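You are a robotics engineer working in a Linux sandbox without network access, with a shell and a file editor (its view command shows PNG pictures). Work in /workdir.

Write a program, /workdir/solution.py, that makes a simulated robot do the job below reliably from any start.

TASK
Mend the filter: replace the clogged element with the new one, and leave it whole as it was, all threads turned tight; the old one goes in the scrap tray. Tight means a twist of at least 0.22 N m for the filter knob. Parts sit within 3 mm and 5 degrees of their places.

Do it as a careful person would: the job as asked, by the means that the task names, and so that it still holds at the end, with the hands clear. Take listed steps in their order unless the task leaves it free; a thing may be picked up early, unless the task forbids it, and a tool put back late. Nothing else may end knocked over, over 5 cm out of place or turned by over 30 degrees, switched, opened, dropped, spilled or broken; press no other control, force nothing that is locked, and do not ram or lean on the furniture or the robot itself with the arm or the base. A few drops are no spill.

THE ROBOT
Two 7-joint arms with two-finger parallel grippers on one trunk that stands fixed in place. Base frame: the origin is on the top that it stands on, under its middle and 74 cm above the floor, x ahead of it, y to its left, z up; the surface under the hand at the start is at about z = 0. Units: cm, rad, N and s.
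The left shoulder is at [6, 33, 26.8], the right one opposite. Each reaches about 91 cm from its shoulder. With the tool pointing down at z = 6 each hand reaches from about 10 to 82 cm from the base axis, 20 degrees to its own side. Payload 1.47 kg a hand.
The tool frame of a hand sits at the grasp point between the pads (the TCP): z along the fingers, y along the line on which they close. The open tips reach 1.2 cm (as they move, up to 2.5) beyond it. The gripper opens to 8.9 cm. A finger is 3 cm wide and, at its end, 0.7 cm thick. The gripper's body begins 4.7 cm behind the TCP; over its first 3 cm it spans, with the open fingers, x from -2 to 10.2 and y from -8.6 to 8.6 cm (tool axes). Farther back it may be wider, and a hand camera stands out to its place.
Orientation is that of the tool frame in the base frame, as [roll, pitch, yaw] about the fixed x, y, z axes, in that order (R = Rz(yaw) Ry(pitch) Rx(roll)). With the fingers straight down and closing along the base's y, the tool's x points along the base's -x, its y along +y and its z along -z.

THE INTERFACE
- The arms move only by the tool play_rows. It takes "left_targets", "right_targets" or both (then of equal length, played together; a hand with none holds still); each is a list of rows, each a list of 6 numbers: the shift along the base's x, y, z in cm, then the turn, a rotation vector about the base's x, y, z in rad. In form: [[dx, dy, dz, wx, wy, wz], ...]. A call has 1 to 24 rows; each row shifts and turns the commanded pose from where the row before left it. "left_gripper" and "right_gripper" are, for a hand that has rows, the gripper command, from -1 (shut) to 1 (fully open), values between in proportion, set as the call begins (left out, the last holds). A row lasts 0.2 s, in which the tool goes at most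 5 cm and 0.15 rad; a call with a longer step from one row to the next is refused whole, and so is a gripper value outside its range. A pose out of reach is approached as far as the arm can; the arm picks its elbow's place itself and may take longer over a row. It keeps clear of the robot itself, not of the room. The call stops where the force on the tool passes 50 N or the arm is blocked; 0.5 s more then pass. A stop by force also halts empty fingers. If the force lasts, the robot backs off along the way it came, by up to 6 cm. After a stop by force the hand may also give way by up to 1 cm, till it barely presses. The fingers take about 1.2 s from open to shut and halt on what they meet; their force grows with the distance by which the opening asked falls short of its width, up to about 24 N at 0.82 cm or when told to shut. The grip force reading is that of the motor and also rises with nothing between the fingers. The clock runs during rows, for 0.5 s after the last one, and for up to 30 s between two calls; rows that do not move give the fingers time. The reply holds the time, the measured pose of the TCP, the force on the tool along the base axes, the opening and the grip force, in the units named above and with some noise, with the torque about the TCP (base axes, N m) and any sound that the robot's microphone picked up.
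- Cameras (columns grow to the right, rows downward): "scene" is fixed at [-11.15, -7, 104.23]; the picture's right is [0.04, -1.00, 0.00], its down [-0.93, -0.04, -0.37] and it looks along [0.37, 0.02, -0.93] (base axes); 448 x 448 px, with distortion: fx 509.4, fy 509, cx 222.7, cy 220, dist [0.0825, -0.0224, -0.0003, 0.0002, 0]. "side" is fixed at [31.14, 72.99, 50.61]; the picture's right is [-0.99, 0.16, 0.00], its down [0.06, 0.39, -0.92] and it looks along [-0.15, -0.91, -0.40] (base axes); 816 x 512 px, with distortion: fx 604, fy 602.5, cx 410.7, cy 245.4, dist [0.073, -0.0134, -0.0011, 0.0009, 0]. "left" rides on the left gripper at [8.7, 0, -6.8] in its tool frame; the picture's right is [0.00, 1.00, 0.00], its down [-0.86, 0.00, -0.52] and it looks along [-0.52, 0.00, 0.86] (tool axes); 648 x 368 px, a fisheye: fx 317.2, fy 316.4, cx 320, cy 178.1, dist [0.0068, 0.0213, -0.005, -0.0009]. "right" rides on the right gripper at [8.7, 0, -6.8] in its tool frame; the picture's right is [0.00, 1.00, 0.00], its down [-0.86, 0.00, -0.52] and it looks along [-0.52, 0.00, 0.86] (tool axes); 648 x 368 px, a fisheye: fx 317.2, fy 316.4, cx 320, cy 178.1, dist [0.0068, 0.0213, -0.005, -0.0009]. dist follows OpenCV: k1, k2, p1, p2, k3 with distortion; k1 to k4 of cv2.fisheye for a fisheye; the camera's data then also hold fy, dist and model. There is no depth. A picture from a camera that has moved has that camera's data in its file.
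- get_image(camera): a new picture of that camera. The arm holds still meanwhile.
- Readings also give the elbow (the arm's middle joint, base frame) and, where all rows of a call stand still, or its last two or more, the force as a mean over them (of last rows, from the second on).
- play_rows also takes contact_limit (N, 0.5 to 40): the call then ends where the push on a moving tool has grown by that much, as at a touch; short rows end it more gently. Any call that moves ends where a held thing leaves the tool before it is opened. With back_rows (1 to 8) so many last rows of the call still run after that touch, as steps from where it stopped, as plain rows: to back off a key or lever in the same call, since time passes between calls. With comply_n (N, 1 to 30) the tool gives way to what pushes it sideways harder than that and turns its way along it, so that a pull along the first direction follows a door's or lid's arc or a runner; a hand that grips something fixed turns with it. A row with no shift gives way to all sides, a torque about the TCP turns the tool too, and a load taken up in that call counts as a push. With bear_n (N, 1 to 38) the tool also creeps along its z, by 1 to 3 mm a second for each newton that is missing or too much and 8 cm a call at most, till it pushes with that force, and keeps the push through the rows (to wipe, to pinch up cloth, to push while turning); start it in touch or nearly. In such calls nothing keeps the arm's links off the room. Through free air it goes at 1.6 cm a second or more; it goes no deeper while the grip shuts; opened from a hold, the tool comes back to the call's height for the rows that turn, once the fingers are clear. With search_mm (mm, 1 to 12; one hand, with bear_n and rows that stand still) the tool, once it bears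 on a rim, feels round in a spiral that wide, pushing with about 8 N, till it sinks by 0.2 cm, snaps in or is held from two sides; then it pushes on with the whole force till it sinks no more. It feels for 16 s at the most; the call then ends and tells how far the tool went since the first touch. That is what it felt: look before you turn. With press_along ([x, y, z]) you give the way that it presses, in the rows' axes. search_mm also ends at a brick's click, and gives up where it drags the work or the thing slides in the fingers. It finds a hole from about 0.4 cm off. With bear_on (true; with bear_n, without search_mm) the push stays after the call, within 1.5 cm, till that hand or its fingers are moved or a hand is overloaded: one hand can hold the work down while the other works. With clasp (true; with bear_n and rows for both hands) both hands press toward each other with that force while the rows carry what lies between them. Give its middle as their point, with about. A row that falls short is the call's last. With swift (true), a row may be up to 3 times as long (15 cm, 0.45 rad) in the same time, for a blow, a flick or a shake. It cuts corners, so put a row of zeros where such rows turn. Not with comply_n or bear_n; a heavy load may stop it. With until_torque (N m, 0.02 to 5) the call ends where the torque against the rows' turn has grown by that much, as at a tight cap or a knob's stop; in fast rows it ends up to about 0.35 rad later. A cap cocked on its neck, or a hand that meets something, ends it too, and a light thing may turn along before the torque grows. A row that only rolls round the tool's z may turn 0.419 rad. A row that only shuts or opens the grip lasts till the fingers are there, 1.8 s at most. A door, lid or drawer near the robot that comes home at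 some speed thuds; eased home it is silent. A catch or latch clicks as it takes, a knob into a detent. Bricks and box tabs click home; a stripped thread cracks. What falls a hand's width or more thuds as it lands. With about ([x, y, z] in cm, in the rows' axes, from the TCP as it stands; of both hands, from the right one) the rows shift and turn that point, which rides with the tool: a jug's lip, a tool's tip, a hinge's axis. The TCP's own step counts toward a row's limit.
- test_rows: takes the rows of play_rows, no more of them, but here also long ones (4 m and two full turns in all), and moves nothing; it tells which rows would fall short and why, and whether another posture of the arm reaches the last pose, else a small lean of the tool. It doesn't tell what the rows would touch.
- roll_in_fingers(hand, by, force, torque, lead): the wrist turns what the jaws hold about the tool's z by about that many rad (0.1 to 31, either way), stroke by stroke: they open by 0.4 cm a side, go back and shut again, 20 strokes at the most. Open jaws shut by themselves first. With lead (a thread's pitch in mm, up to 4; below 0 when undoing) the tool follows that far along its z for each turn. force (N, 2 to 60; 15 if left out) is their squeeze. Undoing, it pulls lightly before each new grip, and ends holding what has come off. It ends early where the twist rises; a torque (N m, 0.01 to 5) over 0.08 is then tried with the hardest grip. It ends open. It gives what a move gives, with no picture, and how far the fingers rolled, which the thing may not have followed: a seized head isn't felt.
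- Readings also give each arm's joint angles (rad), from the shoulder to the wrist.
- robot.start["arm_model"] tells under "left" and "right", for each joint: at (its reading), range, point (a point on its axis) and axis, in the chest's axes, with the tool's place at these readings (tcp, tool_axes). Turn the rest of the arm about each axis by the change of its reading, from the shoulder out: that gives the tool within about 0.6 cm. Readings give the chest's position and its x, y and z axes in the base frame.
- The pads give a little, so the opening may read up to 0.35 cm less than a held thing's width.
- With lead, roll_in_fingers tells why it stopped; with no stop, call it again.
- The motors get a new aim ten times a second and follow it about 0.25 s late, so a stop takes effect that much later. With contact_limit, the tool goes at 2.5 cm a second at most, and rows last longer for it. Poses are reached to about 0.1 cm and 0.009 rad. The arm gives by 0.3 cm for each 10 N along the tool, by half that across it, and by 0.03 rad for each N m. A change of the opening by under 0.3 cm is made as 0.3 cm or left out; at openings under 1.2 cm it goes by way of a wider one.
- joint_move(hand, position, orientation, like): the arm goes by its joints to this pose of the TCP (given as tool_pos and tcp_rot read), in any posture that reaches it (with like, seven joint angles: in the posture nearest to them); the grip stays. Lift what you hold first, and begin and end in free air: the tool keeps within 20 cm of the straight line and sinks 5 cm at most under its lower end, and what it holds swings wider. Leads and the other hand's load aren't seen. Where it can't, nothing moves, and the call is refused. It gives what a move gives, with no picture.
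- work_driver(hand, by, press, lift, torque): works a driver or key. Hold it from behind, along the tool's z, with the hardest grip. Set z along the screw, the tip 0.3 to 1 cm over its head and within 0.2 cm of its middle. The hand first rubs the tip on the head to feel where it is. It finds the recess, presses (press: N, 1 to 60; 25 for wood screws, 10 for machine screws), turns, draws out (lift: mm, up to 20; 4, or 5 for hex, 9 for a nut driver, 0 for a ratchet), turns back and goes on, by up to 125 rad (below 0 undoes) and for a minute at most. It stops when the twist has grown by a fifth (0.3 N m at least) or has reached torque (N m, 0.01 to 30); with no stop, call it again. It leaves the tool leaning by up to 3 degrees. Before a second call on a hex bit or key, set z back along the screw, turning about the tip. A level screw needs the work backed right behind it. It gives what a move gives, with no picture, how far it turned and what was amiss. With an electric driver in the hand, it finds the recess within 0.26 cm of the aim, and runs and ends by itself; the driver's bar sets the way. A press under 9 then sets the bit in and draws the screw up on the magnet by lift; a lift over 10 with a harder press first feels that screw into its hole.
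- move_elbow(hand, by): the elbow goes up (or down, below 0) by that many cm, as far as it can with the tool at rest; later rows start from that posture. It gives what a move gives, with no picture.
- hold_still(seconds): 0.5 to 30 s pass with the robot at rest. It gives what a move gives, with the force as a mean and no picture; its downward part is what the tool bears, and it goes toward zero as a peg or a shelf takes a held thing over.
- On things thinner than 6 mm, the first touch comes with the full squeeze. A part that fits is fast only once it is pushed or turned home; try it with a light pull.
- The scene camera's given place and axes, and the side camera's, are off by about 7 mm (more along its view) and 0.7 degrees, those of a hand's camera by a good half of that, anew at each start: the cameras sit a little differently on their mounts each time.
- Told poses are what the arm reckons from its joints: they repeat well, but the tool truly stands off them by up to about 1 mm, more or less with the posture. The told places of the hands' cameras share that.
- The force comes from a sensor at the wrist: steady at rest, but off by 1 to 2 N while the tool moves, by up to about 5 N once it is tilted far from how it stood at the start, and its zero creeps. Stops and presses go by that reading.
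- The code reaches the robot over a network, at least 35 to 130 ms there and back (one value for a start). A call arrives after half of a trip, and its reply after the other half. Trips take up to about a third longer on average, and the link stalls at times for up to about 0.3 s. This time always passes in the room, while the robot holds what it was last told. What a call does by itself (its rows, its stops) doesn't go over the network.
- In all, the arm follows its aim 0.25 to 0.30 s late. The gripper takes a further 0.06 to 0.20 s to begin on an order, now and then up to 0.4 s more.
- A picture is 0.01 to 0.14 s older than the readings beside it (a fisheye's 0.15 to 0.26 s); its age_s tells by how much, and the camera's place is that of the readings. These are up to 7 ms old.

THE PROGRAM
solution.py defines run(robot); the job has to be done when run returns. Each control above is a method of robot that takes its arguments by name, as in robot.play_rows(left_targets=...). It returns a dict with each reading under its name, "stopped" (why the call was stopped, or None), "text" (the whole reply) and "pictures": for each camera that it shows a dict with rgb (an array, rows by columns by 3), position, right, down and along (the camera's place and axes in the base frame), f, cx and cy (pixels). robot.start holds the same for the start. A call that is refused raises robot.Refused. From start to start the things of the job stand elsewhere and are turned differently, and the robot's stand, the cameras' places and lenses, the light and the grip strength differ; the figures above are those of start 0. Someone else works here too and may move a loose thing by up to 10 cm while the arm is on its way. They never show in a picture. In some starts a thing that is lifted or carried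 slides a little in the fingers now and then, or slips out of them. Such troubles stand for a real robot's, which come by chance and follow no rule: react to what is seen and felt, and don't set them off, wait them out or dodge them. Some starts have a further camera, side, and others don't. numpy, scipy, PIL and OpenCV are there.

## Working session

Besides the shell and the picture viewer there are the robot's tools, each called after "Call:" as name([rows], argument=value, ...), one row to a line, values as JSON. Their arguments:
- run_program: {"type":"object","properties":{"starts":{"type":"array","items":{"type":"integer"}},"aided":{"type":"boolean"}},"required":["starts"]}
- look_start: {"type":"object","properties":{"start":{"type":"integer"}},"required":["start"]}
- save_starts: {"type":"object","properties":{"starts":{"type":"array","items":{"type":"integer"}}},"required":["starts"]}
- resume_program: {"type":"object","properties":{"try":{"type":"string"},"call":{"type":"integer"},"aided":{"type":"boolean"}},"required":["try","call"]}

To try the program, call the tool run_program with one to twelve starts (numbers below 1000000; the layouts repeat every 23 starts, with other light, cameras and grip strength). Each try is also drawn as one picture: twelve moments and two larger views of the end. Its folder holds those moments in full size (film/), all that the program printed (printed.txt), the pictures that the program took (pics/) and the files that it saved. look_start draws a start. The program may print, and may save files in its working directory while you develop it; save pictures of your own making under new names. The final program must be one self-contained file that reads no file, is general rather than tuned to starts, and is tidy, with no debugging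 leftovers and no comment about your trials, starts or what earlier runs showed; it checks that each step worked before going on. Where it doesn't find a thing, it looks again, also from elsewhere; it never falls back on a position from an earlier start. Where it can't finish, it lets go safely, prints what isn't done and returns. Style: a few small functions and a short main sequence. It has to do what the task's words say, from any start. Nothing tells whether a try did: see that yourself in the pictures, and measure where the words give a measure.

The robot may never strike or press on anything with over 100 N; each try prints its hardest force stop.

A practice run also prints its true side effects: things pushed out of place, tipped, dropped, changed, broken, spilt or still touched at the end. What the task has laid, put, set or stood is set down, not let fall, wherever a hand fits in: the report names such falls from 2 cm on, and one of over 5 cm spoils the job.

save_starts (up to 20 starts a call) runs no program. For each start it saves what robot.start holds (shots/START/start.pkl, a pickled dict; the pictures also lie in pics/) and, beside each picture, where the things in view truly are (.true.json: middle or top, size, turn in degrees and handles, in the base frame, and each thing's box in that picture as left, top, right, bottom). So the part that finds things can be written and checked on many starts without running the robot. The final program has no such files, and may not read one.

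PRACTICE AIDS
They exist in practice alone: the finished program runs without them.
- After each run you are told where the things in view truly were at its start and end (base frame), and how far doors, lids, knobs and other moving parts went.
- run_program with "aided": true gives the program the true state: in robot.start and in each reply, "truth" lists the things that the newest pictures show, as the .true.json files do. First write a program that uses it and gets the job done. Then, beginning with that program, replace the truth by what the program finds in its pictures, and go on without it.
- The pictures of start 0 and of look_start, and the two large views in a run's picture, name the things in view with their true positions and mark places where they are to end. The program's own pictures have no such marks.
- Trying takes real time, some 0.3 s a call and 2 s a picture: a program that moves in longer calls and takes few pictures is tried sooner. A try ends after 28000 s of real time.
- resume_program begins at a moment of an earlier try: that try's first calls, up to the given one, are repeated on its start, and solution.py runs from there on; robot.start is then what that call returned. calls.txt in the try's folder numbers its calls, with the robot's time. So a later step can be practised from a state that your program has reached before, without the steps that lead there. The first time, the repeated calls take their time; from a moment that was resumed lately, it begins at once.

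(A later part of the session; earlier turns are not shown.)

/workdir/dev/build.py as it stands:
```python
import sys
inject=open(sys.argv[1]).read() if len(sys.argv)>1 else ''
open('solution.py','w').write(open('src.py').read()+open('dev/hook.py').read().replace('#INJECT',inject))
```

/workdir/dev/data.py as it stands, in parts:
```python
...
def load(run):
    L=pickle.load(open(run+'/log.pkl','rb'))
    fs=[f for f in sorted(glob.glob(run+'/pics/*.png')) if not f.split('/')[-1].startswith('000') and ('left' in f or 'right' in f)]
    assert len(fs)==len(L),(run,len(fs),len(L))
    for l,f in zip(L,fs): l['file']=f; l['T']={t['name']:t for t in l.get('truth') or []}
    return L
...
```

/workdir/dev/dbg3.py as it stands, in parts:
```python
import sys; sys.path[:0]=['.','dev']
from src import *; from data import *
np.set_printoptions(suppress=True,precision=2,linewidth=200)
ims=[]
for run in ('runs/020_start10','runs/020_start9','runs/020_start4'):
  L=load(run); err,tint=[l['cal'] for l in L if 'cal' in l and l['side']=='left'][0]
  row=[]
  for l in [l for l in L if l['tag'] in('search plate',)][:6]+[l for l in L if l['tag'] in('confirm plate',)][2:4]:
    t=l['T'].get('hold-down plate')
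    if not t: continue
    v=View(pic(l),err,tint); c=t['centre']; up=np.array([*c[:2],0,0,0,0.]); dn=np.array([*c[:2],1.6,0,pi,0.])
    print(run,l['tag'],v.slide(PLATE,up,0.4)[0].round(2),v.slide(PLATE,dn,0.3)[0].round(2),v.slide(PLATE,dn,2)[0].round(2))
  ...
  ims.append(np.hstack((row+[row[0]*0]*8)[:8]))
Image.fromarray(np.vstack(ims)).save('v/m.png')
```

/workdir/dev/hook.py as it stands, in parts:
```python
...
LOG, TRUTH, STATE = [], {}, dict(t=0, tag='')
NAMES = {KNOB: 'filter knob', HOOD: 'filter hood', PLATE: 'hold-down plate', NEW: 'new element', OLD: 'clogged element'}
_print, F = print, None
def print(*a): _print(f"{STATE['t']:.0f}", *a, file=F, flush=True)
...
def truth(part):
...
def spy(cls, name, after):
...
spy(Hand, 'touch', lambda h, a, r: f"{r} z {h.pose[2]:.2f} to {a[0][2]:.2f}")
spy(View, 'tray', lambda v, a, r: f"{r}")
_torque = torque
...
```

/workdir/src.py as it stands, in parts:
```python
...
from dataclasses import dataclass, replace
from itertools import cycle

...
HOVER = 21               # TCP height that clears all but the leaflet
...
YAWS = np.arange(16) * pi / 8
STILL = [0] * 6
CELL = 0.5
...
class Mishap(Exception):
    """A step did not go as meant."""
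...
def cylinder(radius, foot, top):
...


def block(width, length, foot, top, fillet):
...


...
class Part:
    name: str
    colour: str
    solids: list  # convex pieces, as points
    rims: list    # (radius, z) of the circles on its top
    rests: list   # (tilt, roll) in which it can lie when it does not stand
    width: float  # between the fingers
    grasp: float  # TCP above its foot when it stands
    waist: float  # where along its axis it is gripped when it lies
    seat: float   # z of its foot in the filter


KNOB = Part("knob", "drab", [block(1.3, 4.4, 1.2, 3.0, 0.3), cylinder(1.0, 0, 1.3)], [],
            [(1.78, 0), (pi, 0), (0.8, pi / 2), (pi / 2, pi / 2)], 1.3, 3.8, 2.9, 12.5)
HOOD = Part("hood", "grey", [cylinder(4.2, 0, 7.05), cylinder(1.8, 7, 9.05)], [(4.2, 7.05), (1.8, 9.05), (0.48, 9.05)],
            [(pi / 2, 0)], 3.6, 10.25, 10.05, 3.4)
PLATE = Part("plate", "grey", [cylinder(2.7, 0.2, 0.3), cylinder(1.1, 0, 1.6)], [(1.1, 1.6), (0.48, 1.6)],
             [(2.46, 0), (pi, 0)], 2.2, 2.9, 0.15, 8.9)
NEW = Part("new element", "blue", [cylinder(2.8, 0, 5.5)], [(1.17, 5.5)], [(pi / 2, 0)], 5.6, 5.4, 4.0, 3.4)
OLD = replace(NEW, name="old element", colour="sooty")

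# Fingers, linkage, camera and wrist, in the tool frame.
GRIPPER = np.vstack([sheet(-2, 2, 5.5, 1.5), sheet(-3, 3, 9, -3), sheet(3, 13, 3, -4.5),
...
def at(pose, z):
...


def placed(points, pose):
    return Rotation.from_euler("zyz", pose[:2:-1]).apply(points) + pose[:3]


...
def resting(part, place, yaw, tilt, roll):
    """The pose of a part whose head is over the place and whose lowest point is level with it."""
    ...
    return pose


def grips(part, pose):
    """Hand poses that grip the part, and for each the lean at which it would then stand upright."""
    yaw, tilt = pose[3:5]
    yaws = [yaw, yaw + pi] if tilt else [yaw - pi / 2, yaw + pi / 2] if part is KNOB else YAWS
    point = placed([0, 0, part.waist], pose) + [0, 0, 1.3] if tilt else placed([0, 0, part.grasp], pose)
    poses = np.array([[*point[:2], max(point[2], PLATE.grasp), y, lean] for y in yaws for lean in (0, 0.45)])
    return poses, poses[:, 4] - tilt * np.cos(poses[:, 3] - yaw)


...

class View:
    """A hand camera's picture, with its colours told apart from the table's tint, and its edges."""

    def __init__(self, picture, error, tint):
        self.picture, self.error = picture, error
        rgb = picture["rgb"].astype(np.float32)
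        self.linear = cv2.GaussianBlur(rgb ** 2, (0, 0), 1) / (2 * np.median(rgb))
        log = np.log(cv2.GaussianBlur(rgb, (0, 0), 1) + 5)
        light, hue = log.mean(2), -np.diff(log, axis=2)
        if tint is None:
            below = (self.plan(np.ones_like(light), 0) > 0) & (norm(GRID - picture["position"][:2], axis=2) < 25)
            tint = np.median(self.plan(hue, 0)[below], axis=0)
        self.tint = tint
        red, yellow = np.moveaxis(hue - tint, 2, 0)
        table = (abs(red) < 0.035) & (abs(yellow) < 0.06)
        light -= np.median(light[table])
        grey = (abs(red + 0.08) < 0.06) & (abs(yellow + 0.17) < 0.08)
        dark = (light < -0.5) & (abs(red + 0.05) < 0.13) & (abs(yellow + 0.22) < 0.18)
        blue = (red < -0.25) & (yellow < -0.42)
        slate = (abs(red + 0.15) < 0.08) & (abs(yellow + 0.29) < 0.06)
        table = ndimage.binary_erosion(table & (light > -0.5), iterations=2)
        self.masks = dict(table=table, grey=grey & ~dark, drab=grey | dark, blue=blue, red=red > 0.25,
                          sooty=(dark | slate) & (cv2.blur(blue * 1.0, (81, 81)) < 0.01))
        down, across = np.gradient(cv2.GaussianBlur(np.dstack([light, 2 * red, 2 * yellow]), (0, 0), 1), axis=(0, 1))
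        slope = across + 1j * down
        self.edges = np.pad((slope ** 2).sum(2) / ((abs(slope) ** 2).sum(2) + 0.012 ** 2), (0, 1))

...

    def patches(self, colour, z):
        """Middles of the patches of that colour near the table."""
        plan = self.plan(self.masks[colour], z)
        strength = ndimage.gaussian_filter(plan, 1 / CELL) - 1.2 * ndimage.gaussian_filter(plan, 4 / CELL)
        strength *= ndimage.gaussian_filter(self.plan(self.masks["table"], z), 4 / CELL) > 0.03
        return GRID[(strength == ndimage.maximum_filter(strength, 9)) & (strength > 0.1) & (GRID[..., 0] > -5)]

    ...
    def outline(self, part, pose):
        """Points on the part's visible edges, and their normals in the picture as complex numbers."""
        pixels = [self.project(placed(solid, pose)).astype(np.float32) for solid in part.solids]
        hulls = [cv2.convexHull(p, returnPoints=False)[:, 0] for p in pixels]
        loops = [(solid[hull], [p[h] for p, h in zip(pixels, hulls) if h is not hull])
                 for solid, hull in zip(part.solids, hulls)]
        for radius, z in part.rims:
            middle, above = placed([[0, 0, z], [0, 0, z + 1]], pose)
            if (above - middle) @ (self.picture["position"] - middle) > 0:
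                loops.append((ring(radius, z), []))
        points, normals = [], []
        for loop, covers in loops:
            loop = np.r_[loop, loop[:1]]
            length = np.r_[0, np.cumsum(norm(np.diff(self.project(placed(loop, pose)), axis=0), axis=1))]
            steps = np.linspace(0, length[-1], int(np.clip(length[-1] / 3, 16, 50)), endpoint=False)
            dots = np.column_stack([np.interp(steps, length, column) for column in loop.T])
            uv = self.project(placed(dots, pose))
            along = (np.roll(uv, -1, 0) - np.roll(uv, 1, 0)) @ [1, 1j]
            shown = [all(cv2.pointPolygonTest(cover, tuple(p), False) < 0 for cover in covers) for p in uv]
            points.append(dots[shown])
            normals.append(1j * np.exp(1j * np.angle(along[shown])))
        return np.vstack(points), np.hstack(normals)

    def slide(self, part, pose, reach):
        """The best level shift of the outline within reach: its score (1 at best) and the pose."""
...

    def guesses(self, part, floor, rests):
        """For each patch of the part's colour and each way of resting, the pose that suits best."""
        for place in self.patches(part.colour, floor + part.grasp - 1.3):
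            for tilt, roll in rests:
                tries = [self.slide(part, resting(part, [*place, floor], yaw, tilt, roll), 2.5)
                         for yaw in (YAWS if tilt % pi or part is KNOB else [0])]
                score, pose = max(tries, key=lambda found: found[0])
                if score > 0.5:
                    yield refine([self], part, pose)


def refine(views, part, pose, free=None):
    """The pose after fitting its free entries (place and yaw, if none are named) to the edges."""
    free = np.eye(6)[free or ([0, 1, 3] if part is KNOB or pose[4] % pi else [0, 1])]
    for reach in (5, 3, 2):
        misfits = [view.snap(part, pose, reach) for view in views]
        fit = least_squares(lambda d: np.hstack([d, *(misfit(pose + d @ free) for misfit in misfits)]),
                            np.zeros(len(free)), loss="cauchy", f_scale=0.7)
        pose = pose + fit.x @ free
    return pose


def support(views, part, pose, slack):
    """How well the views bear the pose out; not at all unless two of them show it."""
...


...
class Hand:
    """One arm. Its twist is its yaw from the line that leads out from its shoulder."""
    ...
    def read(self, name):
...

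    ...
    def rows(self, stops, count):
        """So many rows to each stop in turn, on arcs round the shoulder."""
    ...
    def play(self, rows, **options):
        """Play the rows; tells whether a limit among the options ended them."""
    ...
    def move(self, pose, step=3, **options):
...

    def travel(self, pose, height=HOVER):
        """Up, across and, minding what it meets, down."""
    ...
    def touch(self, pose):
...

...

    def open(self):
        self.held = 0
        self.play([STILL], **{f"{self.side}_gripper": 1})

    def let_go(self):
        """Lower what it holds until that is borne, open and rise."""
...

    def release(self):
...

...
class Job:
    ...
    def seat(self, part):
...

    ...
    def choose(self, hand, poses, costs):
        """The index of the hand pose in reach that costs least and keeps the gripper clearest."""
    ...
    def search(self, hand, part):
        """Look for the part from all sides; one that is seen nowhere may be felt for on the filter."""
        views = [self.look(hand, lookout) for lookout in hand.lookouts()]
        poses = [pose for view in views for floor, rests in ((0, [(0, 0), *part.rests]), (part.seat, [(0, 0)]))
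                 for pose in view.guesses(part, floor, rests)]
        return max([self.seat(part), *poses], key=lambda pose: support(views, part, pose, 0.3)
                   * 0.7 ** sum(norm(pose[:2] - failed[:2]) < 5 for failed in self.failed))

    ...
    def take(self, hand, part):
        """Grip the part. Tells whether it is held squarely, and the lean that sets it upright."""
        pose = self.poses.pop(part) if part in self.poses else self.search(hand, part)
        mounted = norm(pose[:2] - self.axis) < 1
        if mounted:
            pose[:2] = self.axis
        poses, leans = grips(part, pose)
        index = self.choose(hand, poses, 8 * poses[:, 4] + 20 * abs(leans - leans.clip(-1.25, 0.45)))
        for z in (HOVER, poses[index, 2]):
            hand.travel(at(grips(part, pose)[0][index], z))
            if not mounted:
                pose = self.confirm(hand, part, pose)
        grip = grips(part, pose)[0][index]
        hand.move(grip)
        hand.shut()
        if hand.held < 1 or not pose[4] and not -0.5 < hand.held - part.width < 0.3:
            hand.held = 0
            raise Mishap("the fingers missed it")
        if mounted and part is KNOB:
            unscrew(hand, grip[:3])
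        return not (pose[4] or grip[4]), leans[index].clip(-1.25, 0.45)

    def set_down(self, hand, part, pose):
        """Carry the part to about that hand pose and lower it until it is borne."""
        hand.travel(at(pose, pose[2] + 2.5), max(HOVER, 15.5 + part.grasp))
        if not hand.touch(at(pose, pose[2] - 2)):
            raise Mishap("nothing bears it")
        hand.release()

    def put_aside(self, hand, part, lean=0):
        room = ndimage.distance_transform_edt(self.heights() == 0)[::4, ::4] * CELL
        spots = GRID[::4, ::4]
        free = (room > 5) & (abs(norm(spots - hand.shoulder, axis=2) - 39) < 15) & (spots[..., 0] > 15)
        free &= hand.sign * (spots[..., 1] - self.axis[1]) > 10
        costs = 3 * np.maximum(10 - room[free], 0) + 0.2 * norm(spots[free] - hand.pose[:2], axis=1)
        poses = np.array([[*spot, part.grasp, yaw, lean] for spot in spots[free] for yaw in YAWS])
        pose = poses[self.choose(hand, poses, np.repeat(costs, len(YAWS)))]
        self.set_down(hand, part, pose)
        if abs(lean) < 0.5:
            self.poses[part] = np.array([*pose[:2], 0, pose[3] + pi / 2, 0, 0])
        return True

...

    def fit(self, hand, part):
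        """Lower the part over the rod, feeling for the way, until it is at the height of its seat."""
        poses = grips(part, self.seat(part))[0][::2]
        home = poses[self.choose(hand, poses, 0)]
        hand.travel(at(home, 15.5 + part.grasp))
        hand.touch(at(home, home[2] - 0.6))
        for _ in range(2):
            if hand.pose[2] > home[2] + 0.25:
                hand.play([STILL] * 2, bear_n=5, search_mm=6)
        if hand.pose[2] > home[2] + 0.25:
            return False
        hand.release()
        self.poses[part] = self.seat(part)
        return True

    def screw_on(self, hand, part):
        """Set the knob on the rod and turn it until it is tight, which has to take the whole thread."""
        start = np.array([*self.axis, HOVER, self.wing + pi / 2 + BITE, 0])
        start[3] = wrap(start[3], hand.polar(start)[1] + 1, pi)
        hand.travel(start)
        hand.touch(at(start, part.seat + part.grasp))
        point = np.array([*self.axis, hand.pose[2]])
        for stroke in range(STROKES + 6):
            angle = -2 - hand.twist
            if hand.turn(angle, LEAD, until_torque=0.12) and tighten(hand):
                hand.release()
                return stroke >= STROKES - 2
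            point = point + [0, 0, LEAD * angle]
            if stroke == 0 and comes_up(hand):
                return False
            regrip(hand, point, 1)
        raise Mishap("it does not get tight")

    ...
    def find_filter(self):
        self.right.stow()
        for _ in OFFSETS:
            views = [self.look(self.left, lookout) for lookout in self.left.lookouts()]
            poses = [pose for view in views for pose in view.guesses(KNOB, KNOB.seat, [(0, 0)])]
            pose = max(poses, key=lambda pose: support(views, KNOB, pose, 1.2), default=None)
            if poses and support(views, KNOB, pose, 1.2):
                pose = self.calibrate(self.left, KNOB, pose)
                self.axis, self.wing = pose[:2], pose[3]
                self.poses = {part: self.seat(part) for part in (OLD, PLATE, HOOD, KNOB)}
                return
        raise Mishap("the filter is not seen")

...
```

View /workdir/v/m.png

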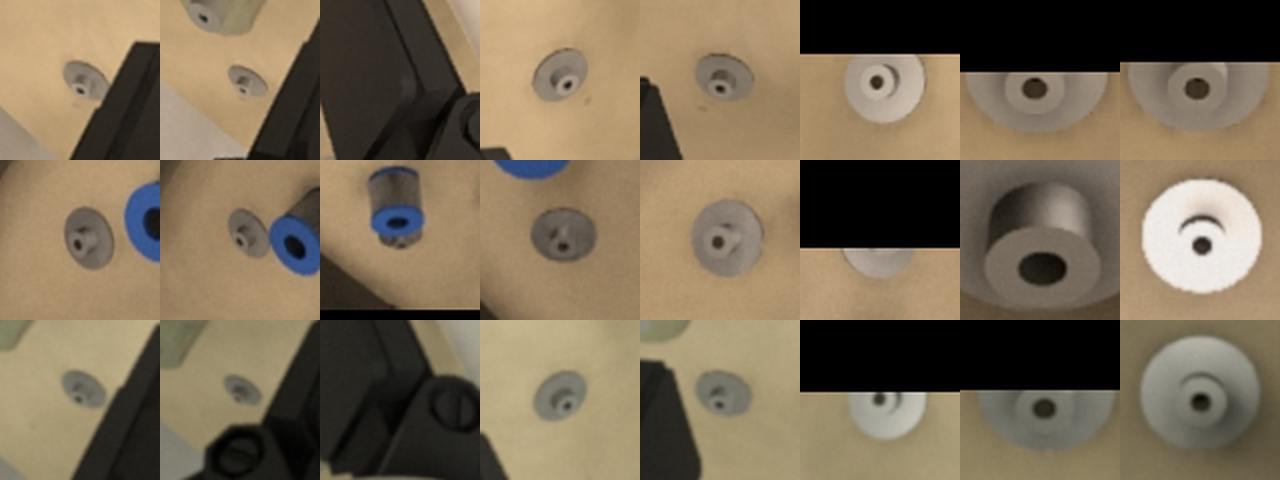

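```bash
cd /workdir && python - <<'E'
s=open('src.py').read()
def rep(a,b,n=1):
    global s
    assert s.count(a)==n,(a,s.count(a)); s=s.replace(a,b)
rep('''    rims: list    # (radius, z) of the circles on its top
''','''    rims: list    # (radius, z) of the circles on its upper faces and, at z = 0, on its foot
''')
rep('''    seat: float   # z of its foot in the filter
''','''    seat: float   # z of its foot in the filter
    ledge: float  # above its foot, where half open fingers bear on it
''')
i=s.index('KNOB = Part'); j=s.index('OLD = replace')
s=s[:i]+'''KNOB = Part("knob", "drab", [block(1.3, 4.4, 1.2, 3.0, 0.3), cylinder(1.0, 0, 1.3)], [],
            [(1.78, 0), (pi, 0), (0.8, pi / 2), (pi / 2, pi / 2)], 1.3, 3.8, 2.9, 12.5, 3.0)
HOOD = Part("hood", "grey", [cylinder(4.2, 0, 7.05), cylinder(1.8, 7, 9.05)],
            [(4.2, 7.05), (1.8, 9.05), (0.48, 9.05), (4.1, 0)],
            [(pi / 2, 0), (2.45, 0), (pi, 0)], 3.6, 10.25, 10.05, 3.4, 7.05)
PLATE = Part("plate", "grey", [cylinder(2.7, 0.2, 0.3), cylinder(1.1, 0, 1.6)], [(0.48, 1.6), (0.48, 0)],
             [(2.46, 0), (pi, 0)], 2.2, 2.9, 0.15, 8.9, 0.3)
NEW = Part("new element", "blue", [cylinder(2.8, 0, 5.5)], [(1.17, 5.5), (1.17, 0)],
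           [(pi / 2, 0)], 5.6, 5.4, 4.0, 3.4, 5.5)
'''+s[j:]
rep('''    yaws = [yaw, yaw + pi] if tilt else [yaw - pi / 2, yaw + pi / 2] if part is KNOB else YAWS
    point = placed([0, 0, part.waist], pose) + [0, 0, 1.3] if tilt else placed([0, 0, part.grasp], pose)
''','''    yaws = [yaw, yaw + pi] if tilt % pi else [yaw - pi / 2, yaw + pi / 2] if part is KNOB else YAWS
    waist = part.waist if tilt < 2 else min(part.waist, 1)
    point = placed([0, 0, waist], pose) + [0, 0, 1.3] if tilt else placed([0, 0, part.grasp], pose)
''')
rep('''    return poses, poses[:, 4] - tilt * np.cos(poses[:, 3] - yaw)
''','''    return poses, poses[:, 4] - tilt * (np.cos(poses[:, 3] - yaw) if tilt % pi else 1)
''')
rep('''red=red > 0.25,
''','''red=red > 0.25,
                          green=(red < -0.3) & (yellow > -0.35),
''')
rep('''    def patches(self, colour, z):
        """Middles of the patches of that colour near the table."""
        plan = self.plan(self.masks[colour], z)
        strength = ndimage.gaussian_filter(plan, 1 / CELL) - 1.2 * ndimage.gaussian_filter(plan, 4 / CELL)
        strength *= ndimage.gaussian_filter(self.plan(self.masks["table"], z), 4 / CELL) > 0.03
''','''    def patches(self, colour, z, size=1):
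        """Middles of the patches of that colour near the table."""
        plan = self.plan(self.masks[colour], z)
        strength = blur(plan, size) - 1.2 * blur(plan, 4 * size)
        strength *= blur(self.plan(self.masks["table"], z), 4 * size) > 0.03
''')
rep('''class View:''','''def blur(plan, size):
    return ndimage.gaussian_filter(plan, size / CELL)


class View:''')
rep("placed([[0, 0, z], [0, 0, z + 1]], pose)","placed([[0, 0, z], [0, 0, 2 * z - 1]], pose)")
i=s.index('    def guesses('); j=s.index('def refine(')
s=s[:i]+'''    def guesses(self, part, places, rests, reach):
        """For each place and each way of resting, the pose within reach that suits best."""
        for place, (tilt, roll) in product(places, rests):
            tries = [self.slide(part, resting(part, place, yaw, tilt, roll), reach)
                     for yaw in (YAWS if tilt % pi or part is KNOB else [0])]
            score, pose = max(tries, key=lambda found: found[0])
            if score > 0.5:
                yield refine([self], part, pose)


'''+s[j:]
rep("from itertools import cycle","from itertools import cycle, product")
rep('''        poses = [pose for view in views for floor, rests in ((0, [(0, 0), *part.rests]), (part.seat, [(0, 0)]))
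                 for pose in view.guesses(part, floor, rests)]
        return max([self.seat(part), *poses], key''','''        poses = [self.seat(part)]
        for view in views:
            places = [(*place, 0) for place in view.patches(part.colour, part.grasp - 1.3)]
            poses += view.guesses(part, places, [(0, 0), *part.rests], 2.5)
            poses += view.guesses(part, [poses[0][:3]], [(0, 0)], 1)
        return max(poses, key''')
rep('''            poses = [pose for view in views for pose in view.guesses(KNOB, KNOB.seat, [(0, 0)])]
''','''            poses = [pose for view in views for place in view.patches("green", 2, 4)
                     for pose in view.guesses(KNOB, [(*place, KNOB.seat)], [(0, 0)], 5)]
''')
rep("mounted = norm(pose[:2] - self.axis) < 1","mounted = norm(pose[:2] - self.axis) < 2.5 and not pose[4]")
rep('''        for z in (HOVER, poses[index, 2]):
            hand.travel(at(grips(part, pose)[0][index], z))
''','''        for height in (HOVER, 0):
            hand.travel(drawn_back(grips(part, pose)[0][index], height))
''')
rep('''def placed(points, pose):''','''def drawn_back(pose, z):
    """The hand pose, moved back along the tool until it is at least that high."""
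    yaw, lean = pose[3:]
    return pose + max(z - pose[2], 0) * np.array([*np.tan(lean) * np.array([np.cos(yaw), np.sin(yaw)]), 1, 0, 0])


def placed(points, pose):''')
rep('''        if not hand.touch(at(pose, pose[2] - 2)):
''','''        if not hand.touch(at(pose, 1.5)):
''')
rep("costs = 3 * np.maximum(10 - room[free], 0) + 0.2 *","costs = 3 * np.maximum(8.5 - room[free], 0) + 0.3 *")
rep('''    def open(self):
        self.held = 0
        self.play([STILL], **{f"{self.side}_gripper": 1})
''','''    def open(self, command=1):
        self.held = 0
        self.play([STILL], **{f"{self.side}_gripper": command})

    def feel(self, z):
        """How much higher than z the half open fingers come to bear."""
        self.open()
        self.move(at(self.pose, z + TIPS + 1.5))
        self.open(0)
        self.touch(at(self.pose, z + TIPS - 1))
        excess = self.pose[2] - z - TIPS
        self.move(at(self.pose, z + TIPS + 1.5))
        self.release()
        return excess
''')
rep('''SURE = ''','''TIPS = 2.3               # the half open fingers' reach beyond the TCP
SURE = ''')
i=s.index('    def fit(self'); j=s.index('    def screw_on(')
s=s[:i]+'''    def fit(self, hand, part):
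        """Lower the part over the rod, feeling for the way, and check the height at which it sits."""
        home = self.seat(part)[2] + part.grasp
        if norm(hand.pose[:2] - self.axis) > 1:
            poses = grips(part, self.seat(part))[0][::2]
            hand.travel(at(poses[self.choose(hand, poses, 0)], 15.5 + part.grasp))
        hand.touch(at(hand.pose, home - 1.2))
        for margin in (0.25, 2):
            if hand.pose[2] > home + margin:
                hand.play([STILL] * 2, bear_n=5, search_mm=6)
        if hand.pose[2] > home + 2:
            raise Mishap("it does not go over the rod")
        self.poses[part] = self.seat(part)
        if abs(hand.feel(part.seat + part.ledge)) > 0.3:
            raise Mishap("it does not sit")
        return True

'''+s[j:]
open('src.py','w').write(s)
h=open('dev/hook.py').read()
h=h.replace("spy(View, 'tray'","spy(Hand, 'feel', lambda h, a, r: f\"{a[0]:.1f} excess {r:.2f}\")\nspy(View, 'tray'")
open('dev/hook.py','w').write(h)
E
cat > dev/ev6.py <<'E'
# first find of the filter on logged runs
import sys; sys.path[:0]=['.','dev']
from src import *; from data import *
from multiprocessing import Pool
import time
np.set_printoptions(suppress=True,precision=2,linewidth=200)
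def f(run):
    L=load(run); tint=None; c=L[0]['T']['filter knob']['centre']; views=[]; t=time.process_time()
    for l in L[:6]:
        v=View(pic(l),np.zeros(6),tint); tint=v.tint; views.append(v)
    pl=[v.patches('green',2,4) for v in views]
    poses=[pose for view,p in zip(views,pl) for place in p for pose in view.guesses(KNOB,[(*place,KNOB.seat)],[(0,0)],5)]
    sc=np.array([support(views,KNOB,p,1.2) for p in poses]); d=np.array([norm(p[:2]-c[:2]) for p in poses])
    return f"{run} seeds {[len(p) for p in pl]} {np.array([norm(p-c[:2],axis=1).min() if len(p) else -1 for p in pl])} good {(d<2).sum()} best {sc.max():.2f} d {d[sc.argmax()]:.1f} false {max(sc[d>2.5],default=0):.2f} cpu {time.process_time()-t:.0f}"
with Pool(6) as p: print('\n'.join(p.map(f,sorted(glob.glob('runs/019_*')+glob.glob('runs/020_*')))))
E
nproc; python dev/ev6.py; python dev/dbg3.py
```

```text
2
runs/019_start0 seeds [1, 1, 4, 0, 1, 1] [ 3.08  3.83  3.72 -1.    3.23  4.18] good 4 best 1.55 d 0.5 false 0.00 cpu 2
runs/019_start10 seeds [0, 1, 3, 0, 1, 1] [-1.    4.04  4.57 -1.    4.57  5.05] good 3 best 1.58 d 0.8 false 0.00 cpu 1
runs/019_start2 seeds [1, 2, 4, 0, 1, 1] [ 4.01  3.83  3.36 -1.    3.89  4.5 ] good 4 best 1.43 d 0.1 false 0.00 cpu 2
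runs/019_start4 seeds [0, 1, 3, 1, 1, 1] [-1.    4.89  5.05 32.66  5.05  5.5 ] good 3 best 1.18 d 1.3 false 0.00 cpu 2
runs/020_start0 seeds [1, 1, 3, 0, 1, 1] [ 3.57  3.73  3.72 -1.    3.45  4.06] good 4 best 1.51 d 0.3 false 0.00 cpu 2
runs/020_start1 seeds [0, 0, 3, 1, 1, 3] [-1.   -1.    3.51 38.81  4.18  4.51] good 3 best 1.53 d 1.0 false 0.00 cpu 1
runs/020_start10 seeds [0, 1, 3, 0, 1, 1] [-1.    4.39  4.57 -1.    4.57  5.05] good 3 best 1.58 d 0.5 false 0.00 cpu 1
runs/020_start11 seeds [1, 1, 3, 1, 2, 3] [ 3.33  4.47  4.06 42.53  4.81  5.54] good 5 best 1.51 d 0.3 false 0.00 cpu 2
runs/020_start12 seeds [0, 1, 2, 0, 1, 3] [-1.    4.47  4.5  -1.    4.57  4.5 ] good 4 best 1.61 d 0.4 false 0.00 cpu 1
runs/020_start3 seeds [0, 1, 2, 1, 1, 2] [-1.    4.46  3.89 42.89  3.89  4.55] good 4 best 1.86 d 0.9 false 0.00 cpu 2
runs/020_start4 seeds [0, 1, 3, 1, 1, 1] [-1.    4.47  5.05 33.06  5.14  6.  ] good 3 best 1.26 d 1.2 false 0.00 cpu 2
runs/020_start5 seeds [1, 1, 4, 0, 1, 1] [ 3.23  3.83  4.   -1.    4.66  5.01] good 5 best 1.87 d 1.1 false 0.00 cpu 2
runs/020_start6 seeds [0, 1, 2, 0, 1, 1] [-1.    4.06  3.51 -1.    3.51  4.06] good 4 best 1.81 d 0.2 false 0.00 cpu 1
runs/020_start7 seeds [1, 1, 2, 0, 1, 1] [ 3.57  4.93  4.57 -1.    4.04  4.81] good 4 best 1.62 d 0.8 false 0.00 cpu 1
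runs/020_start8 seeds [1, 2, 3, 0, 1, 1] [ 3.51  4.46  3.89 -1.    4.13  4.66] good 4 best 1.56 d 0.4 false 0.00 cpu 2
runs/020_start9 seeds [0, 0, 3, 0, 1, 2] [-1.   -1.    4.   -1.    3.89  5.  ] good 2 best 1.45 d 0.9 false 0.00 cpu 1
runs/020_start10 search plate 0.5 0.35 0.59
runs/020_start10 search plate 0.57 0.33 0.52
runs/020_start10 search plate -0.17 -0.15 0.17
runs/020_start10 search plate 0.88 0.49 0.69
runs/020_start10 search plate 0.9 0.64 0.76
runs/020_start10 search plate 0.78 0.75 0.75
runs/020_start10 confirm plate 0.61 0.48 0.48
runs/020_start10 confirm plate 0.63 0.48 0.48
runs/020_start9 search plate 0.73 0.22 0.72
runs/020_start9 search plate 0.44 0.04 0.49
runs/020_start9 search plate 0.43 0.3 0.41
runs/020_start9 search plate 0.88 0.41 0.72
runs/020_start9 search plate 0.93 0.64 0.88
runs/020_start9 search plate 0.29 0.24 0.3
runs/020_start9 confirm plate 0.98 0.41 0.57
runs/020_start9 confirm plate 0.98 0.96 0.96
runs/020_start4 search plate 0.39 0.05 0.53
runs/020_start4 search plate 0.36 0.14 0.49
runs/020_start4 search plate 0.19 0.15 0.34
runs/020_start4 search plate 0.84 0.54 0.75
runs/020_start4 search plate 0.6 0.12 0.78
runs/020_start4 search plate 0.57 0.41 0.54
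runs/020_start4 confirm plate 0.61 0.44 0.47
runs/020_start4 confirm plate 0.96 0.86 0.87
```

```bash
cd /workdir && sed -i 's/\[(0, 0)\], 5)\]/[(0, 0)], 6)]/; s/support(views, part, pose, 0.3)/support(views, part, pose, 0.7)/' src.py && cat > dev/inj_drop.py <<'E'
import random
DROPS = dict(per_bring=2, chance=1.0, give_up=3)
_take, _play, _bring = Job.take, Hand.play, Job.bring
def take(self, hand, part):
    STATE['arm'] = None; STATE['misses'] += 1
    if STATE['misses'] > DROPS['give_up']: raise GiveUp()
    r = _take(self, hand, part)
    STATE['misses'] = 0
    if r[0] and STATE['drops'] < DROPS['per_bring'] and random.random() < DROPS['chance']:
        STATE['arm'] = random.randint(1, 16)
    return r
def play(self, rows, **o):
    if STATE.get('arm') and self.held and not o and norm(np.array(rows[0])[:3]) > 0.5:
        if STATE['arm'] <= len(rows):
            k = STATE['arm'] - 1; STATE['arm'] = None; STATE['drops'] += 1
            if k: _play(self, rows[:k])
            print('DROP', STATE['part'], 'at', self.pose); self.held = 0
            _play(self, rows[k:k + 4], **{self.side + '_gripper': 1}); raise Mishap('dropped on purpose')
        STATE['arm'] -= len(rows)
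    elif 'contact_limit' in o: STATE['arm'] = None
    return _play(self, rows, **o)
class GiveUp(Exception): pass
def bring(self, hand, part, deliver):
    STATE.update(drops=0, misses=0, part=part.name)
    if part is KNOB and deliver == self.screw_on: deliver = self.put_aside
    try: _bring(self, hand, part, deliver); print('BROUGHT', part.name)
    except (GiveUp, Mishap):
        print('LOST', part.name, truth(part)); STATE['arm'] = None
        hand.let_go()
Job.take, Hand.play, Job.bring = take, play, bring
E
python dev/build.py dev/inj_drop.py && python -c "import solution"
```

```text
(no output)
```

Call:
run_program(starts=[2,8,13,14,15,16,17,18,19,20,21,22], aided=true)

```text
start 2: the program ran to its end; ended at 1459 s after 938 calls; force stops 0; side effects: lf clogged was dropped, not set down; lf plate was dropped, not set down; lf hood was dropped, not set down; picture: runs/021_start2/film.png
truly, at the start (base frame, cm): new element middle [35.8, -0.8, 2.8], turned 97.0 degrees; hold-down plate middle [22.3, -5.0, 9.7], turned -90.0 degrees; filter hood middle [22.3, -5.0, 7.9], turned -90.0 degrees; filter knob middle [22.3, -5.0, 14.0], turned -90.0 degrees; clogged element middle [22.3, -5.0, 6.2], turned -90.0 degrees; tray top [25.8, -38.0, 0.4], turned -90.0 degrees; leaflet middle [53.9, -7.1, 13.3], turned -96.0 degrees
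truly, at the end (base frame, cm): new element middle [33.6, -2.4, 2.8], turned 101.0 degrees; hold-down plate middle [20.3, 33.5, 0.8], turned -69.0 degrees; filter hood middle [5.4, 20.6, 4.1], turned 157.0 degrees; filter knob middle [-0.2, 21.1, 1.5], turned 83.0 degrees; clogged element middle [35.9, -10.0, 2.8], turned -70.0 degrees; tray top [25.8, -38.0, 0.4], turned -90.0 degrees; tool box lid middle [55.2, 42.0, 16.7], turned to -0.0 degrees (shut 0.0, open 105.0); scrap tray middle [25.8, -38.0, 1.8], turned -90.0 degrees; tool box middle [55.3, 42.0, 6.2], turned -87.0 degrees
truly, parts that move: tool box lid turns from 0 (shut) to 105 (open) degrees: -0 at the start, -0 to -0 on the way, -0 at the end

start 8: the program ran to its end; ended at 1066 s after 672 calls; force stops 0; side effects: lf plate was dropped, not set down; lf hood was dropped, not set down; lf clogged was dropped, not set down; picture: runs/021_start8/film.png
truly, at the start (base frame, cm): new element middle [30.9, 16.2, 2.8], turned 154.0 degrees; hold-down plate middle [22.3, 0.0, 9.7], turned -90.0 degrees; filter hood middle [22.3, 0.0, 7.9], turned -90.0 degrees; filter knob middle [22.3, 0.0, 14.0], turned -90.0 degrees; clogged element middle [22.3, 0.0, 6.2], turned -90.0 degrees; tray top [25.8, -33.0, 0.4], turned -90.0 degrees; leaflet middle [52.4, -2.7, 13.3], turned -96.0 degrees; scrap tray middle [25.8, -33.0, 1.8], turned -90.0 degrees
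truly, at the end (base frame, cm): new element middle [22.3, -0.1, 6.2], turned 95.0 degrees; hold-down plate middle [29.1, -1.1, 2.6], turned 137.0 degrees; filter hood middle [35.1, 11.2, 4.2], turned 101.0 degrees; filter knob middle [30.0, 28.0, 1.5], turned 157.0 degrees; clogged element middle [25.5, -33.0, 3.2], turned 168.0 degrees; tool box lid middle [55.2, 47.0, 16.7], turned to -0.0 degrees (shut 0.0, open 105.0); scrap tray middle [25.8, -33.0, 1.8], turned -90.0 degrees; tool box middle [55.3, 47.0, 6.2], turned -87.0 degrees
truly, parts that move: tool box lid turns from 0 (shut) to 105 (open) degrees: -0 at the start, -0 to -0 on the way, -0 at the end

start 13: the program ran to its end; ended at 1789 s after 1126 calls; force stops 0; side effects: lf clogged was dropped, not set down; lf hood was dropped, not set down; lf plate was dropped, not set down; picture: runs/021_start13/film.png
truly, at the start (base frame, cm): new element middle [15.3, 18.6, 2.8], turned 5.0 degrees; hold-down plate middle [22.3, 5.0, 9.7], turned -90.0 degrees; filter hood middle [22.3, 5.0, 7.9], turned -90.0 degrees; filter knob middle [22.3, 5.0, 14.0], turned -90.0 degrees; clogged element middle [22.3, 5.0, 6.2], turned -90.0 degrees; tray top [25.8, -28.0, 0.4], turned -90.0 degrees; leaflet middle [46.2, 5.2, 13.3], turned -108.0 degrees; scrap tray middle [25.8, -28.0, 1.8], turned -90.0 degrees
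truly, at the end (base frame, cm): new element middle [41.0, 41.7, 2.8], turned 80.0 degrees; hold-down plate middle [22.3, 5.1, 5.0], turned -65.0 degrees; filter hood middle [40.7, 55.0, 4.2], turned 8.0 degrees; filter knob middle [32.4, 7.0, 0.9], turned -169.0 degrees; clogged element middle [25.9, -28.5, 3.2], turned 48.0 degrees; tray top [26.2, -28.5, 0.4], turned -90.0 degrees; tool box lid middle [55.2, 52.0, 16.7], turned to -0.0 degrees (shut 0.0, open 105.0); scrap tray middle [26.2, -28.5, 1.8], turned -90.0 degrees; tool box middle [55.3, 52.0, 6.2], turned -87.0 degrees
truly, parts that move: tool box lid turns from 0 (shut) to 105 (open) degrees: -0 at the start, -0 to -0 on the way, -0 at the end

start 14: the program ran to its end; ended at 1556 s after 971 calls; force stops 0; side effects: lf clogged was dropped, not set down; lf hood was dropped, not set down; lf plate was dropped, not set down; picture: runs/021_start14/film.png
truly, at the start (base frame, cm): new element middle [26.8, 40.0, 2.8], turned -73.0 degrees; hold-down plate middle [27.3, 5.0, 9.7], turned -90.0 degrees; filter hood middle [27.3, 5.0, 7.9], turned -90.0 degrees; filter knob middle [27.3, 5.0, 14.0], turned -90.0 degrees; clogged element middle [27.3, 5.0, 6.2], turned -90.0 degrees; tray top [30.8, -28.0, 0.4], turned -90.0 degrees; leaflet middle [56.8, 5.3, 13.3], turned -102.0 degrees; tool box lid middle [60.2, 52.0, 16.7], turned to -0.0 degrees (shut 0.0, open 105.0); scrap tray middle [30.8, -28.0, 1.8], turned -90.0 degrees
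truly, at the end (base frame, cm): 
truly, parts that move: tool box lid turns from 0 (shut) to 105 (open) degrees: -0 at the start, -0 to -0 on the way, -0 at the end

start 15: the program ran to its end; ended at 1632 s after 924 calls; force stops 0; side effects: lf clogged was dropped, not set down; lf hood was dropped, not set down; lf plate was dropped, not set down; picture: runs/021_start15/film.png
truly, at the start (base frame, cm): new element middle [43.4, 23.4, 2.8], turned 27.0 degrees; hold-down plate middle [27.3, 5.0, 9.7], turned -90.0 degrees; filter hood middle [27.3, 5.0, 7.9], turned -90.0 degrees; filter knob middle [27.3, 5.0, 14.0], turned -90.0 degrees; clogged element middle [27.3, 5.0, 6.2], turned -90.0 degrees; tray top [30.8, -28.0, 0.4], turned -90.0 degrees; scrap tray middle [30.8, -28.0, 1.8], turned -90.0 degrees; leaflet middle [59.5, 2.2, 13.3], turned -91.0 degrees
truly, at the end (base frame, cm): new element middle [27.3, 5.1, 6.2], turned -146.0 degrees; hold-down plate middle [27.3, 4.9, 9.7], turned 23.0 degrees; filter hood middle [37.9, 19.3, 4.1], turned -53.0 degrees; filter knob middle [29.8, 29.8, 0.9], turned -24.0 degrees; clogged element middle [30.4, -28.1, 3.2], turned 179.0 degrees; tray top [30.8, -28.0, 0.4], turned -90.0 degrees; tool box lid middle [60.2, 52.0, 16.7], turned to -0.0 degrees (shut 0.0, open 105.0); scrap tray middle [30.8, -28.0, 1.8], turned -90.0 degrees; tool box middle [60.3, 52.0, 6.2], turned -87.0 degrees
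truly, parts that move: tool box lid turns from 0 (shut) to 105 (open) degrees: -0 at the start, -0 to -0 on the way, -0 at the end

start 16: the program ran to its end; ended at 1337 s after 877 calls; force stops 1, the hardest at 50 N; side effects: lf plate was dropped, not set down; lf hood was dropped, not set down; picture: runs/021_start16/film.png
truly, at the start (base frame, cm): new element middle [35.8, 32.1, 2.8], turned 35.0 degrees; hold-down plate middle [27.3, 0.0, 9.7], turned -90.0 degrees; filter hood middle [27.3, 0.0, 7.9], turned -90.0 degrees; filter knob middle [27.3, 0.0, 14.0], turned -90.0 degrees; clogged element middle [27.3, 0.0, 6.2], turned -90.0 degrees; tray top [30.8, -33.0, 0.4], turned -90.0 degrees; leaflet middle [56.6, -6.9, 13.3], turned -89.0 degrees
truly, at the end (base frame, cm): new element middle [33.2, 8.5, 3.4], turned 3.0 degrees; hold-down plate middle [20.8, 46.4, 0.8], turned 91.0 degrees; filter hood middle [56.2, 21.8, 4.5], turned -115.0 degrees; filter knob middle [30.2, 23.9, 1.5], turned 157.0 degrees; clogged element middle [30.4, -33.0, 3.2], turned -159.0 degrees; tray top [30.8, -33.0, 0.4], turned -90.0 degrees; scrap tray middle [30.8, -33.0, 1.8], turned -90.0 degrees; tool box lid middle [60.2, 47.0, 16.7], turned to -0.0 degrees (shut 0.0, open 105.0); tool box middle [60.3, 47.1, 6.2], turned -87.0 degrees
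truly, parts that move: tool box lid turns from 0 (shut) to 105 (open) degrees: -0 at the start, -0 to -0 on the way, -0 at the end

start 17: the program ran to its end; ended at 1435 s after 929 calls; force stops 1, the hardest at 50 N; side effects: lf clogged was dropped, not set down; lf hood was dropped, not set down; lf plate was dropped, not set down; picture: runs/021_start17/film.png
truly, at the start (base frame, cm): new element middle [34.9, 30.9, 2.8], turned -132.0 degrees; hold-down plate middle [32.3, 10.0, 9.7], turned -90.0 degrees; filter hood middle [32.3, 10.0, 7.9], turned -90.0 degrees; filter knob middle [32.3, 10.0, 14.0], turned -90.0 degrees; clogged element middle [32.3, 10.0, 6.2], turned -90.0 degrees; tray top [35.8, -23.0, 0.4], turned -90.0 degrees; leaflet middle [58.0, 1.6, 13.3], turned -84.0 degrees; scrap tray middle [35.8, -23.0, 1.8], turned -90.0 degrees
truly, at the end (base frame, cm): new element middle [32.3, 10.1, 6.2], turned -114.0 degrees; hold-down plate middle [40.7, 17.6, 0.8], turned -96.0 degrees; filter hood middle [34.6, 24.1, 4.1], turned 168.0 degrees; filter knob middle [62.0, 29.3, 0.9], turned 106.0 degrees; clogged element middle [37.2, -5.3, 2.8], turned 0.0 degrees; tray top [34.3, -23.4, 0.4], turned -86.0 degrees; scrap tray middle [34.3, -23.4, 1.8], turned -86.0 degrees; tool box lid middle [65.2, 57.2, 16.7], turned to -0.0 degrees (shut 0.0, open 105.0)
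truly, parts that move: tool box lid turns from 0 (shut) to 105 (open) degrees: -0 at the start, -0 to -0 on the way, -0 at the end

start 18: the program ran to its end; ended at 1657 s after 1042 calls; force stops 0; side effects: lf plate was dropped, not set down; lf hood was dropped, not set down; picture: runs/021_start18/film.png
truly, at the start (base frame, cm): new element middle [20.8, 24.5, 2.8], turned -98.0 degrees; hold-down plate middle [27.3, 10.0, 9.7], turned -90.0 degrees; filter hood middle [27.3, 10.0, 7.9], turned -90.0 degrees; filter knob middle [27.3, 10.0, 14.0], turned -90.0 degrees; clogged element middle [27.3, 10.0, 6.2], turned -90.0 degrees; tray top [30.8, -23.0, 0.4], turned -90.0 degrees; leaflet middle [52.4, 9.4, 13.3], turned -85.0 degrees; scrap tray middle [30.8, -23.0, 1.8], turned -90.0 degrees
truly, at the end (base frame, cm): new element middle [27.3, 10.0, 6.2], turned -119.0 degrees; hold-down plate middle [35.9, 40.5, 0.8], turned -143.0 degrees; filter hood middle [43.8, 48.1, 4.2], turned -71.0 degrees; filter knob middle [46.4, 41.5, 0.9], turned -58.0 degrees; clogged element middle [30.9, -23.0, 3.2], turned 132.0 degrees; tray top [30.8, -23.0, 0.4], turned -90.0 degrees; tool box lid middle [60.4, 57.1, 16.7], turned to -0.0 degrees (shut 0.0, open 105.0); scrap tray middle [30.8, -23.0, 1.8], turned -90.0 degrees; tool box middle [60.5, 57.1, 6.2], turned -87.0 degrees
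truly, parts that move: tool box lid turns from 0 (shut) to 105 (open) degrees: -0 at the start, -0 to -0 on the way, -0 at the end

start 19: the program ran to its end; ended at 1002 s after 640 calls; force stops 4, the hardest at 55 N; side effects: none; picture: runs/021_start19/film.png
truly, at the start (base frame, cm): new element middle [29.0, 15.4, 2.8], turned -141.0 degrees; hold-down plate middle [32.3, -5.0, 9.7], turned -90.0 degrees; filter hood middle [32.3, -5.0, 7.9], turned -90.0 degrees; filter knob middle [32.3, -5.0, 14.0], turned -90.0 degrees; clogged element middle [32.3, -5.0, 6.2], turned -90.0 degrees; tray top [35.8, -38.0, 0.4], turned -90.0 degrees; scrap tray middle [35.8, -38.0, 1.8], turned -90.0 degrees; leaflet middle [57.1, -2.9, 13.3], turned -104.0 degrees
truly, at the end (base frame, cm): new element middle [29.0, 15.4, 2.8], turned -141.0 degrees; hold-down plate middle [39.5, 37.4, 0.8], turned 157.0 degrees; filter hood middle [16.0, 6.0, 4.5], turned -180.0 degrees; filter knob middle [15.9, 5.9, 10.6], turned 147.0 degrees; clogged element middle [32.3, -5.0, 6.2], turned -90.0 degrees; tray top [35.8, -38.0, 0.4], turned -90.0 degrees; tool box middle [65.3, 42.0, 6.2], turned -87.0 degrees; tool box lid middle [65.2, 42.0, 16.7], turned to -0.0 degrees (shut 0.0, open 105.0); scrap tray middle [35.8, -38.0, 1.8], turned -90.0 degrees; leaflet middle [57.1, -2.9, 13.3], turned -104.0 degrees
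truly, parts that move: tool box lid turns from 0 (shut) to 105 (open) degrees: -0 at the start, -0 to -0 on the way, -0 at the end

start 20: the program ran to its end; ended at 2281 s after 1411 calls; force stops 0; side effects: lf hood was dropped, not set down; lf clogged was dropped, not set down; lf plate was dropped, not set down; picture: runs/021_start20/film.png
truly, at the start (base frame, cm): new element middle [27.5, 28.2, 2.8], turned -5.0 degrees; hold-down plate middle [27.3, 0.0, 9.7], turned -90.0 degrees; filter hood middle [27.3, 0.0, 7.9], turned -90.0 degrees; filter knob middle [27.3, 0.0, 14.0], turned -90.0 degrees; clogged element middle [27.3, 0.0, 6.2], turned -90.0 degrees; tray top [30.8, -33.0, 0.4], turned -90.0 degrees; leaflet middle [52.8, -5.5, 13.3], turned -97.0 degrees; scrap tray middle [30.8, -33.0, 1.8], turned -90.0 degrees; tool box lid middle [60.2, 47.0, 16.7], turned to -0.0 degrees (shut 0.0, open 105.0)
truly, at the end (base frame, cm): new element middle [27.3, 0.1, 6.2], turned -74.0 degrees; hold-down plate middle [47.5, 32.1, 1.0], turned -59.0 degrees; filter hood middle [32.4, 26.8, 4.5], turned -40.0 degrees; filter knob middle [48.0, 29.1, 1.0], turned -126.0 degrees; clogged element middle [30.8, -33.0, 3.2], turned -127.0 degrees; tray top [31.0, -32.9, 0.4], turned -90.0 degrees; scrap tray middle [31.0, -32.9, 1.8], turned -90.0 degrees; tool box lid middle [60.2, 47.0, 16.7], turned to -0.0 degrees (shut 0.0, open 105.0); tool box middle [60.3, 47.0, 6.2], turned -87.0 degrees
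truly, parts that move: tool box lid turns from 0 (shut) to 105 (open) degrees: -0 at the start, -0 to -0 on the way, -0 at the end

start 21: the program ran to its end; ended at 682 s after 420 calls; force stops 0; side effects: none; picture: runs/021_start21/film.png
truly, at the start (base frame, cm): new element middle [33.9, 21.7, 2.8], turned 117.0 degrees; hold-down plate middle [27.3, 5.0, 9.7], turned -90.0 degrees; filter hood middle [27.3, 5.0, 7.9], turned -90.0 degrees; filter knob middle [27.3, 5.0, 14.0], turned -90.0 degrees; clogged element middle [27.3, 5.0, 6.2], turned -90.0 degrees; tray top [30.8, -28.0, 0.4], turned -90.0 degrees; leaflet middle [58.6, 2.6, 13.3], turned -92.0 degrees; scrap tray middle [30.8, -28.0, 1.8], turned -90.0 degrees
truly, at the end (base frame, cm): new element middle [33.9, 21.7, 2.8], turned 117.0 degrees; hold-down plate middle [27.3, 5.0, 9.7], turned -86.0 degrees; filter hood middle [28.2, 6.5, 9.4], turned -86.0 degrees; filter knob middle [45.4, 27.1, 0.9], turned 48.0 degrees; clogged element middle [27.3, 4.9, 6.2], turned -88.0 degrees; tray top [30.8, -28.0, 0.4], turned -90.0 degrees; leaflet middle [58.6, 2.6, 13.3], turned -92.0 degrees; tool box lid middle [60.4, 52.2, 16.7], turned to -0.0 degrees (shut 0.0, open 105.0); scrap tray middle [30.8, -28.0, 1.8], turned -90.0 degrees; tool box middle [60.5, 52.2, 6.2], turned -87.0 degrees
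truly, parts that move: tool box lid turns from 0 (shut) to 105 (open) degrees: -0 at the start, -0 to -0 on the way, -0 at the end

start 22: the program ran to its end; ended at 1502 s after 901 calls; force stops 0; side effects: lf plate was dropped, not set down; lf clogged was dropped, not set down; picture: runs/021_start22/film.png
truly, at the start (base frame, cm): new element middle [41.5, 19.5, 2.8], turned -10.0 degrees; hold-down plate middle [32.3, -5.0, 9.7], turned -90.0 degrees; filter hood middle [32.3, -5.0, 7.9], turned -90.0 degrees; filter knob middle [32.3, -5.0, 14.0], turned -90.0 degrees; clogged element middle [32.3, -5.0, 6.2], turned -90.0 degrees; tray top [35.8, -38.0, 0.4], turned -90.0 degrees; leaflet middle [56.3, -13.4, 13.3], turned -87.0 degrees; scrap tray middle [35.8, -38.0, 1.8], turned -90.0 degrees
truly, at the end (base frame, cm): 
truly, parts that move: tool box lid turns from 0 (shut) to 105 (open) degrees: -0 at the start, -0 to -0 on the way, -0 at the end
```

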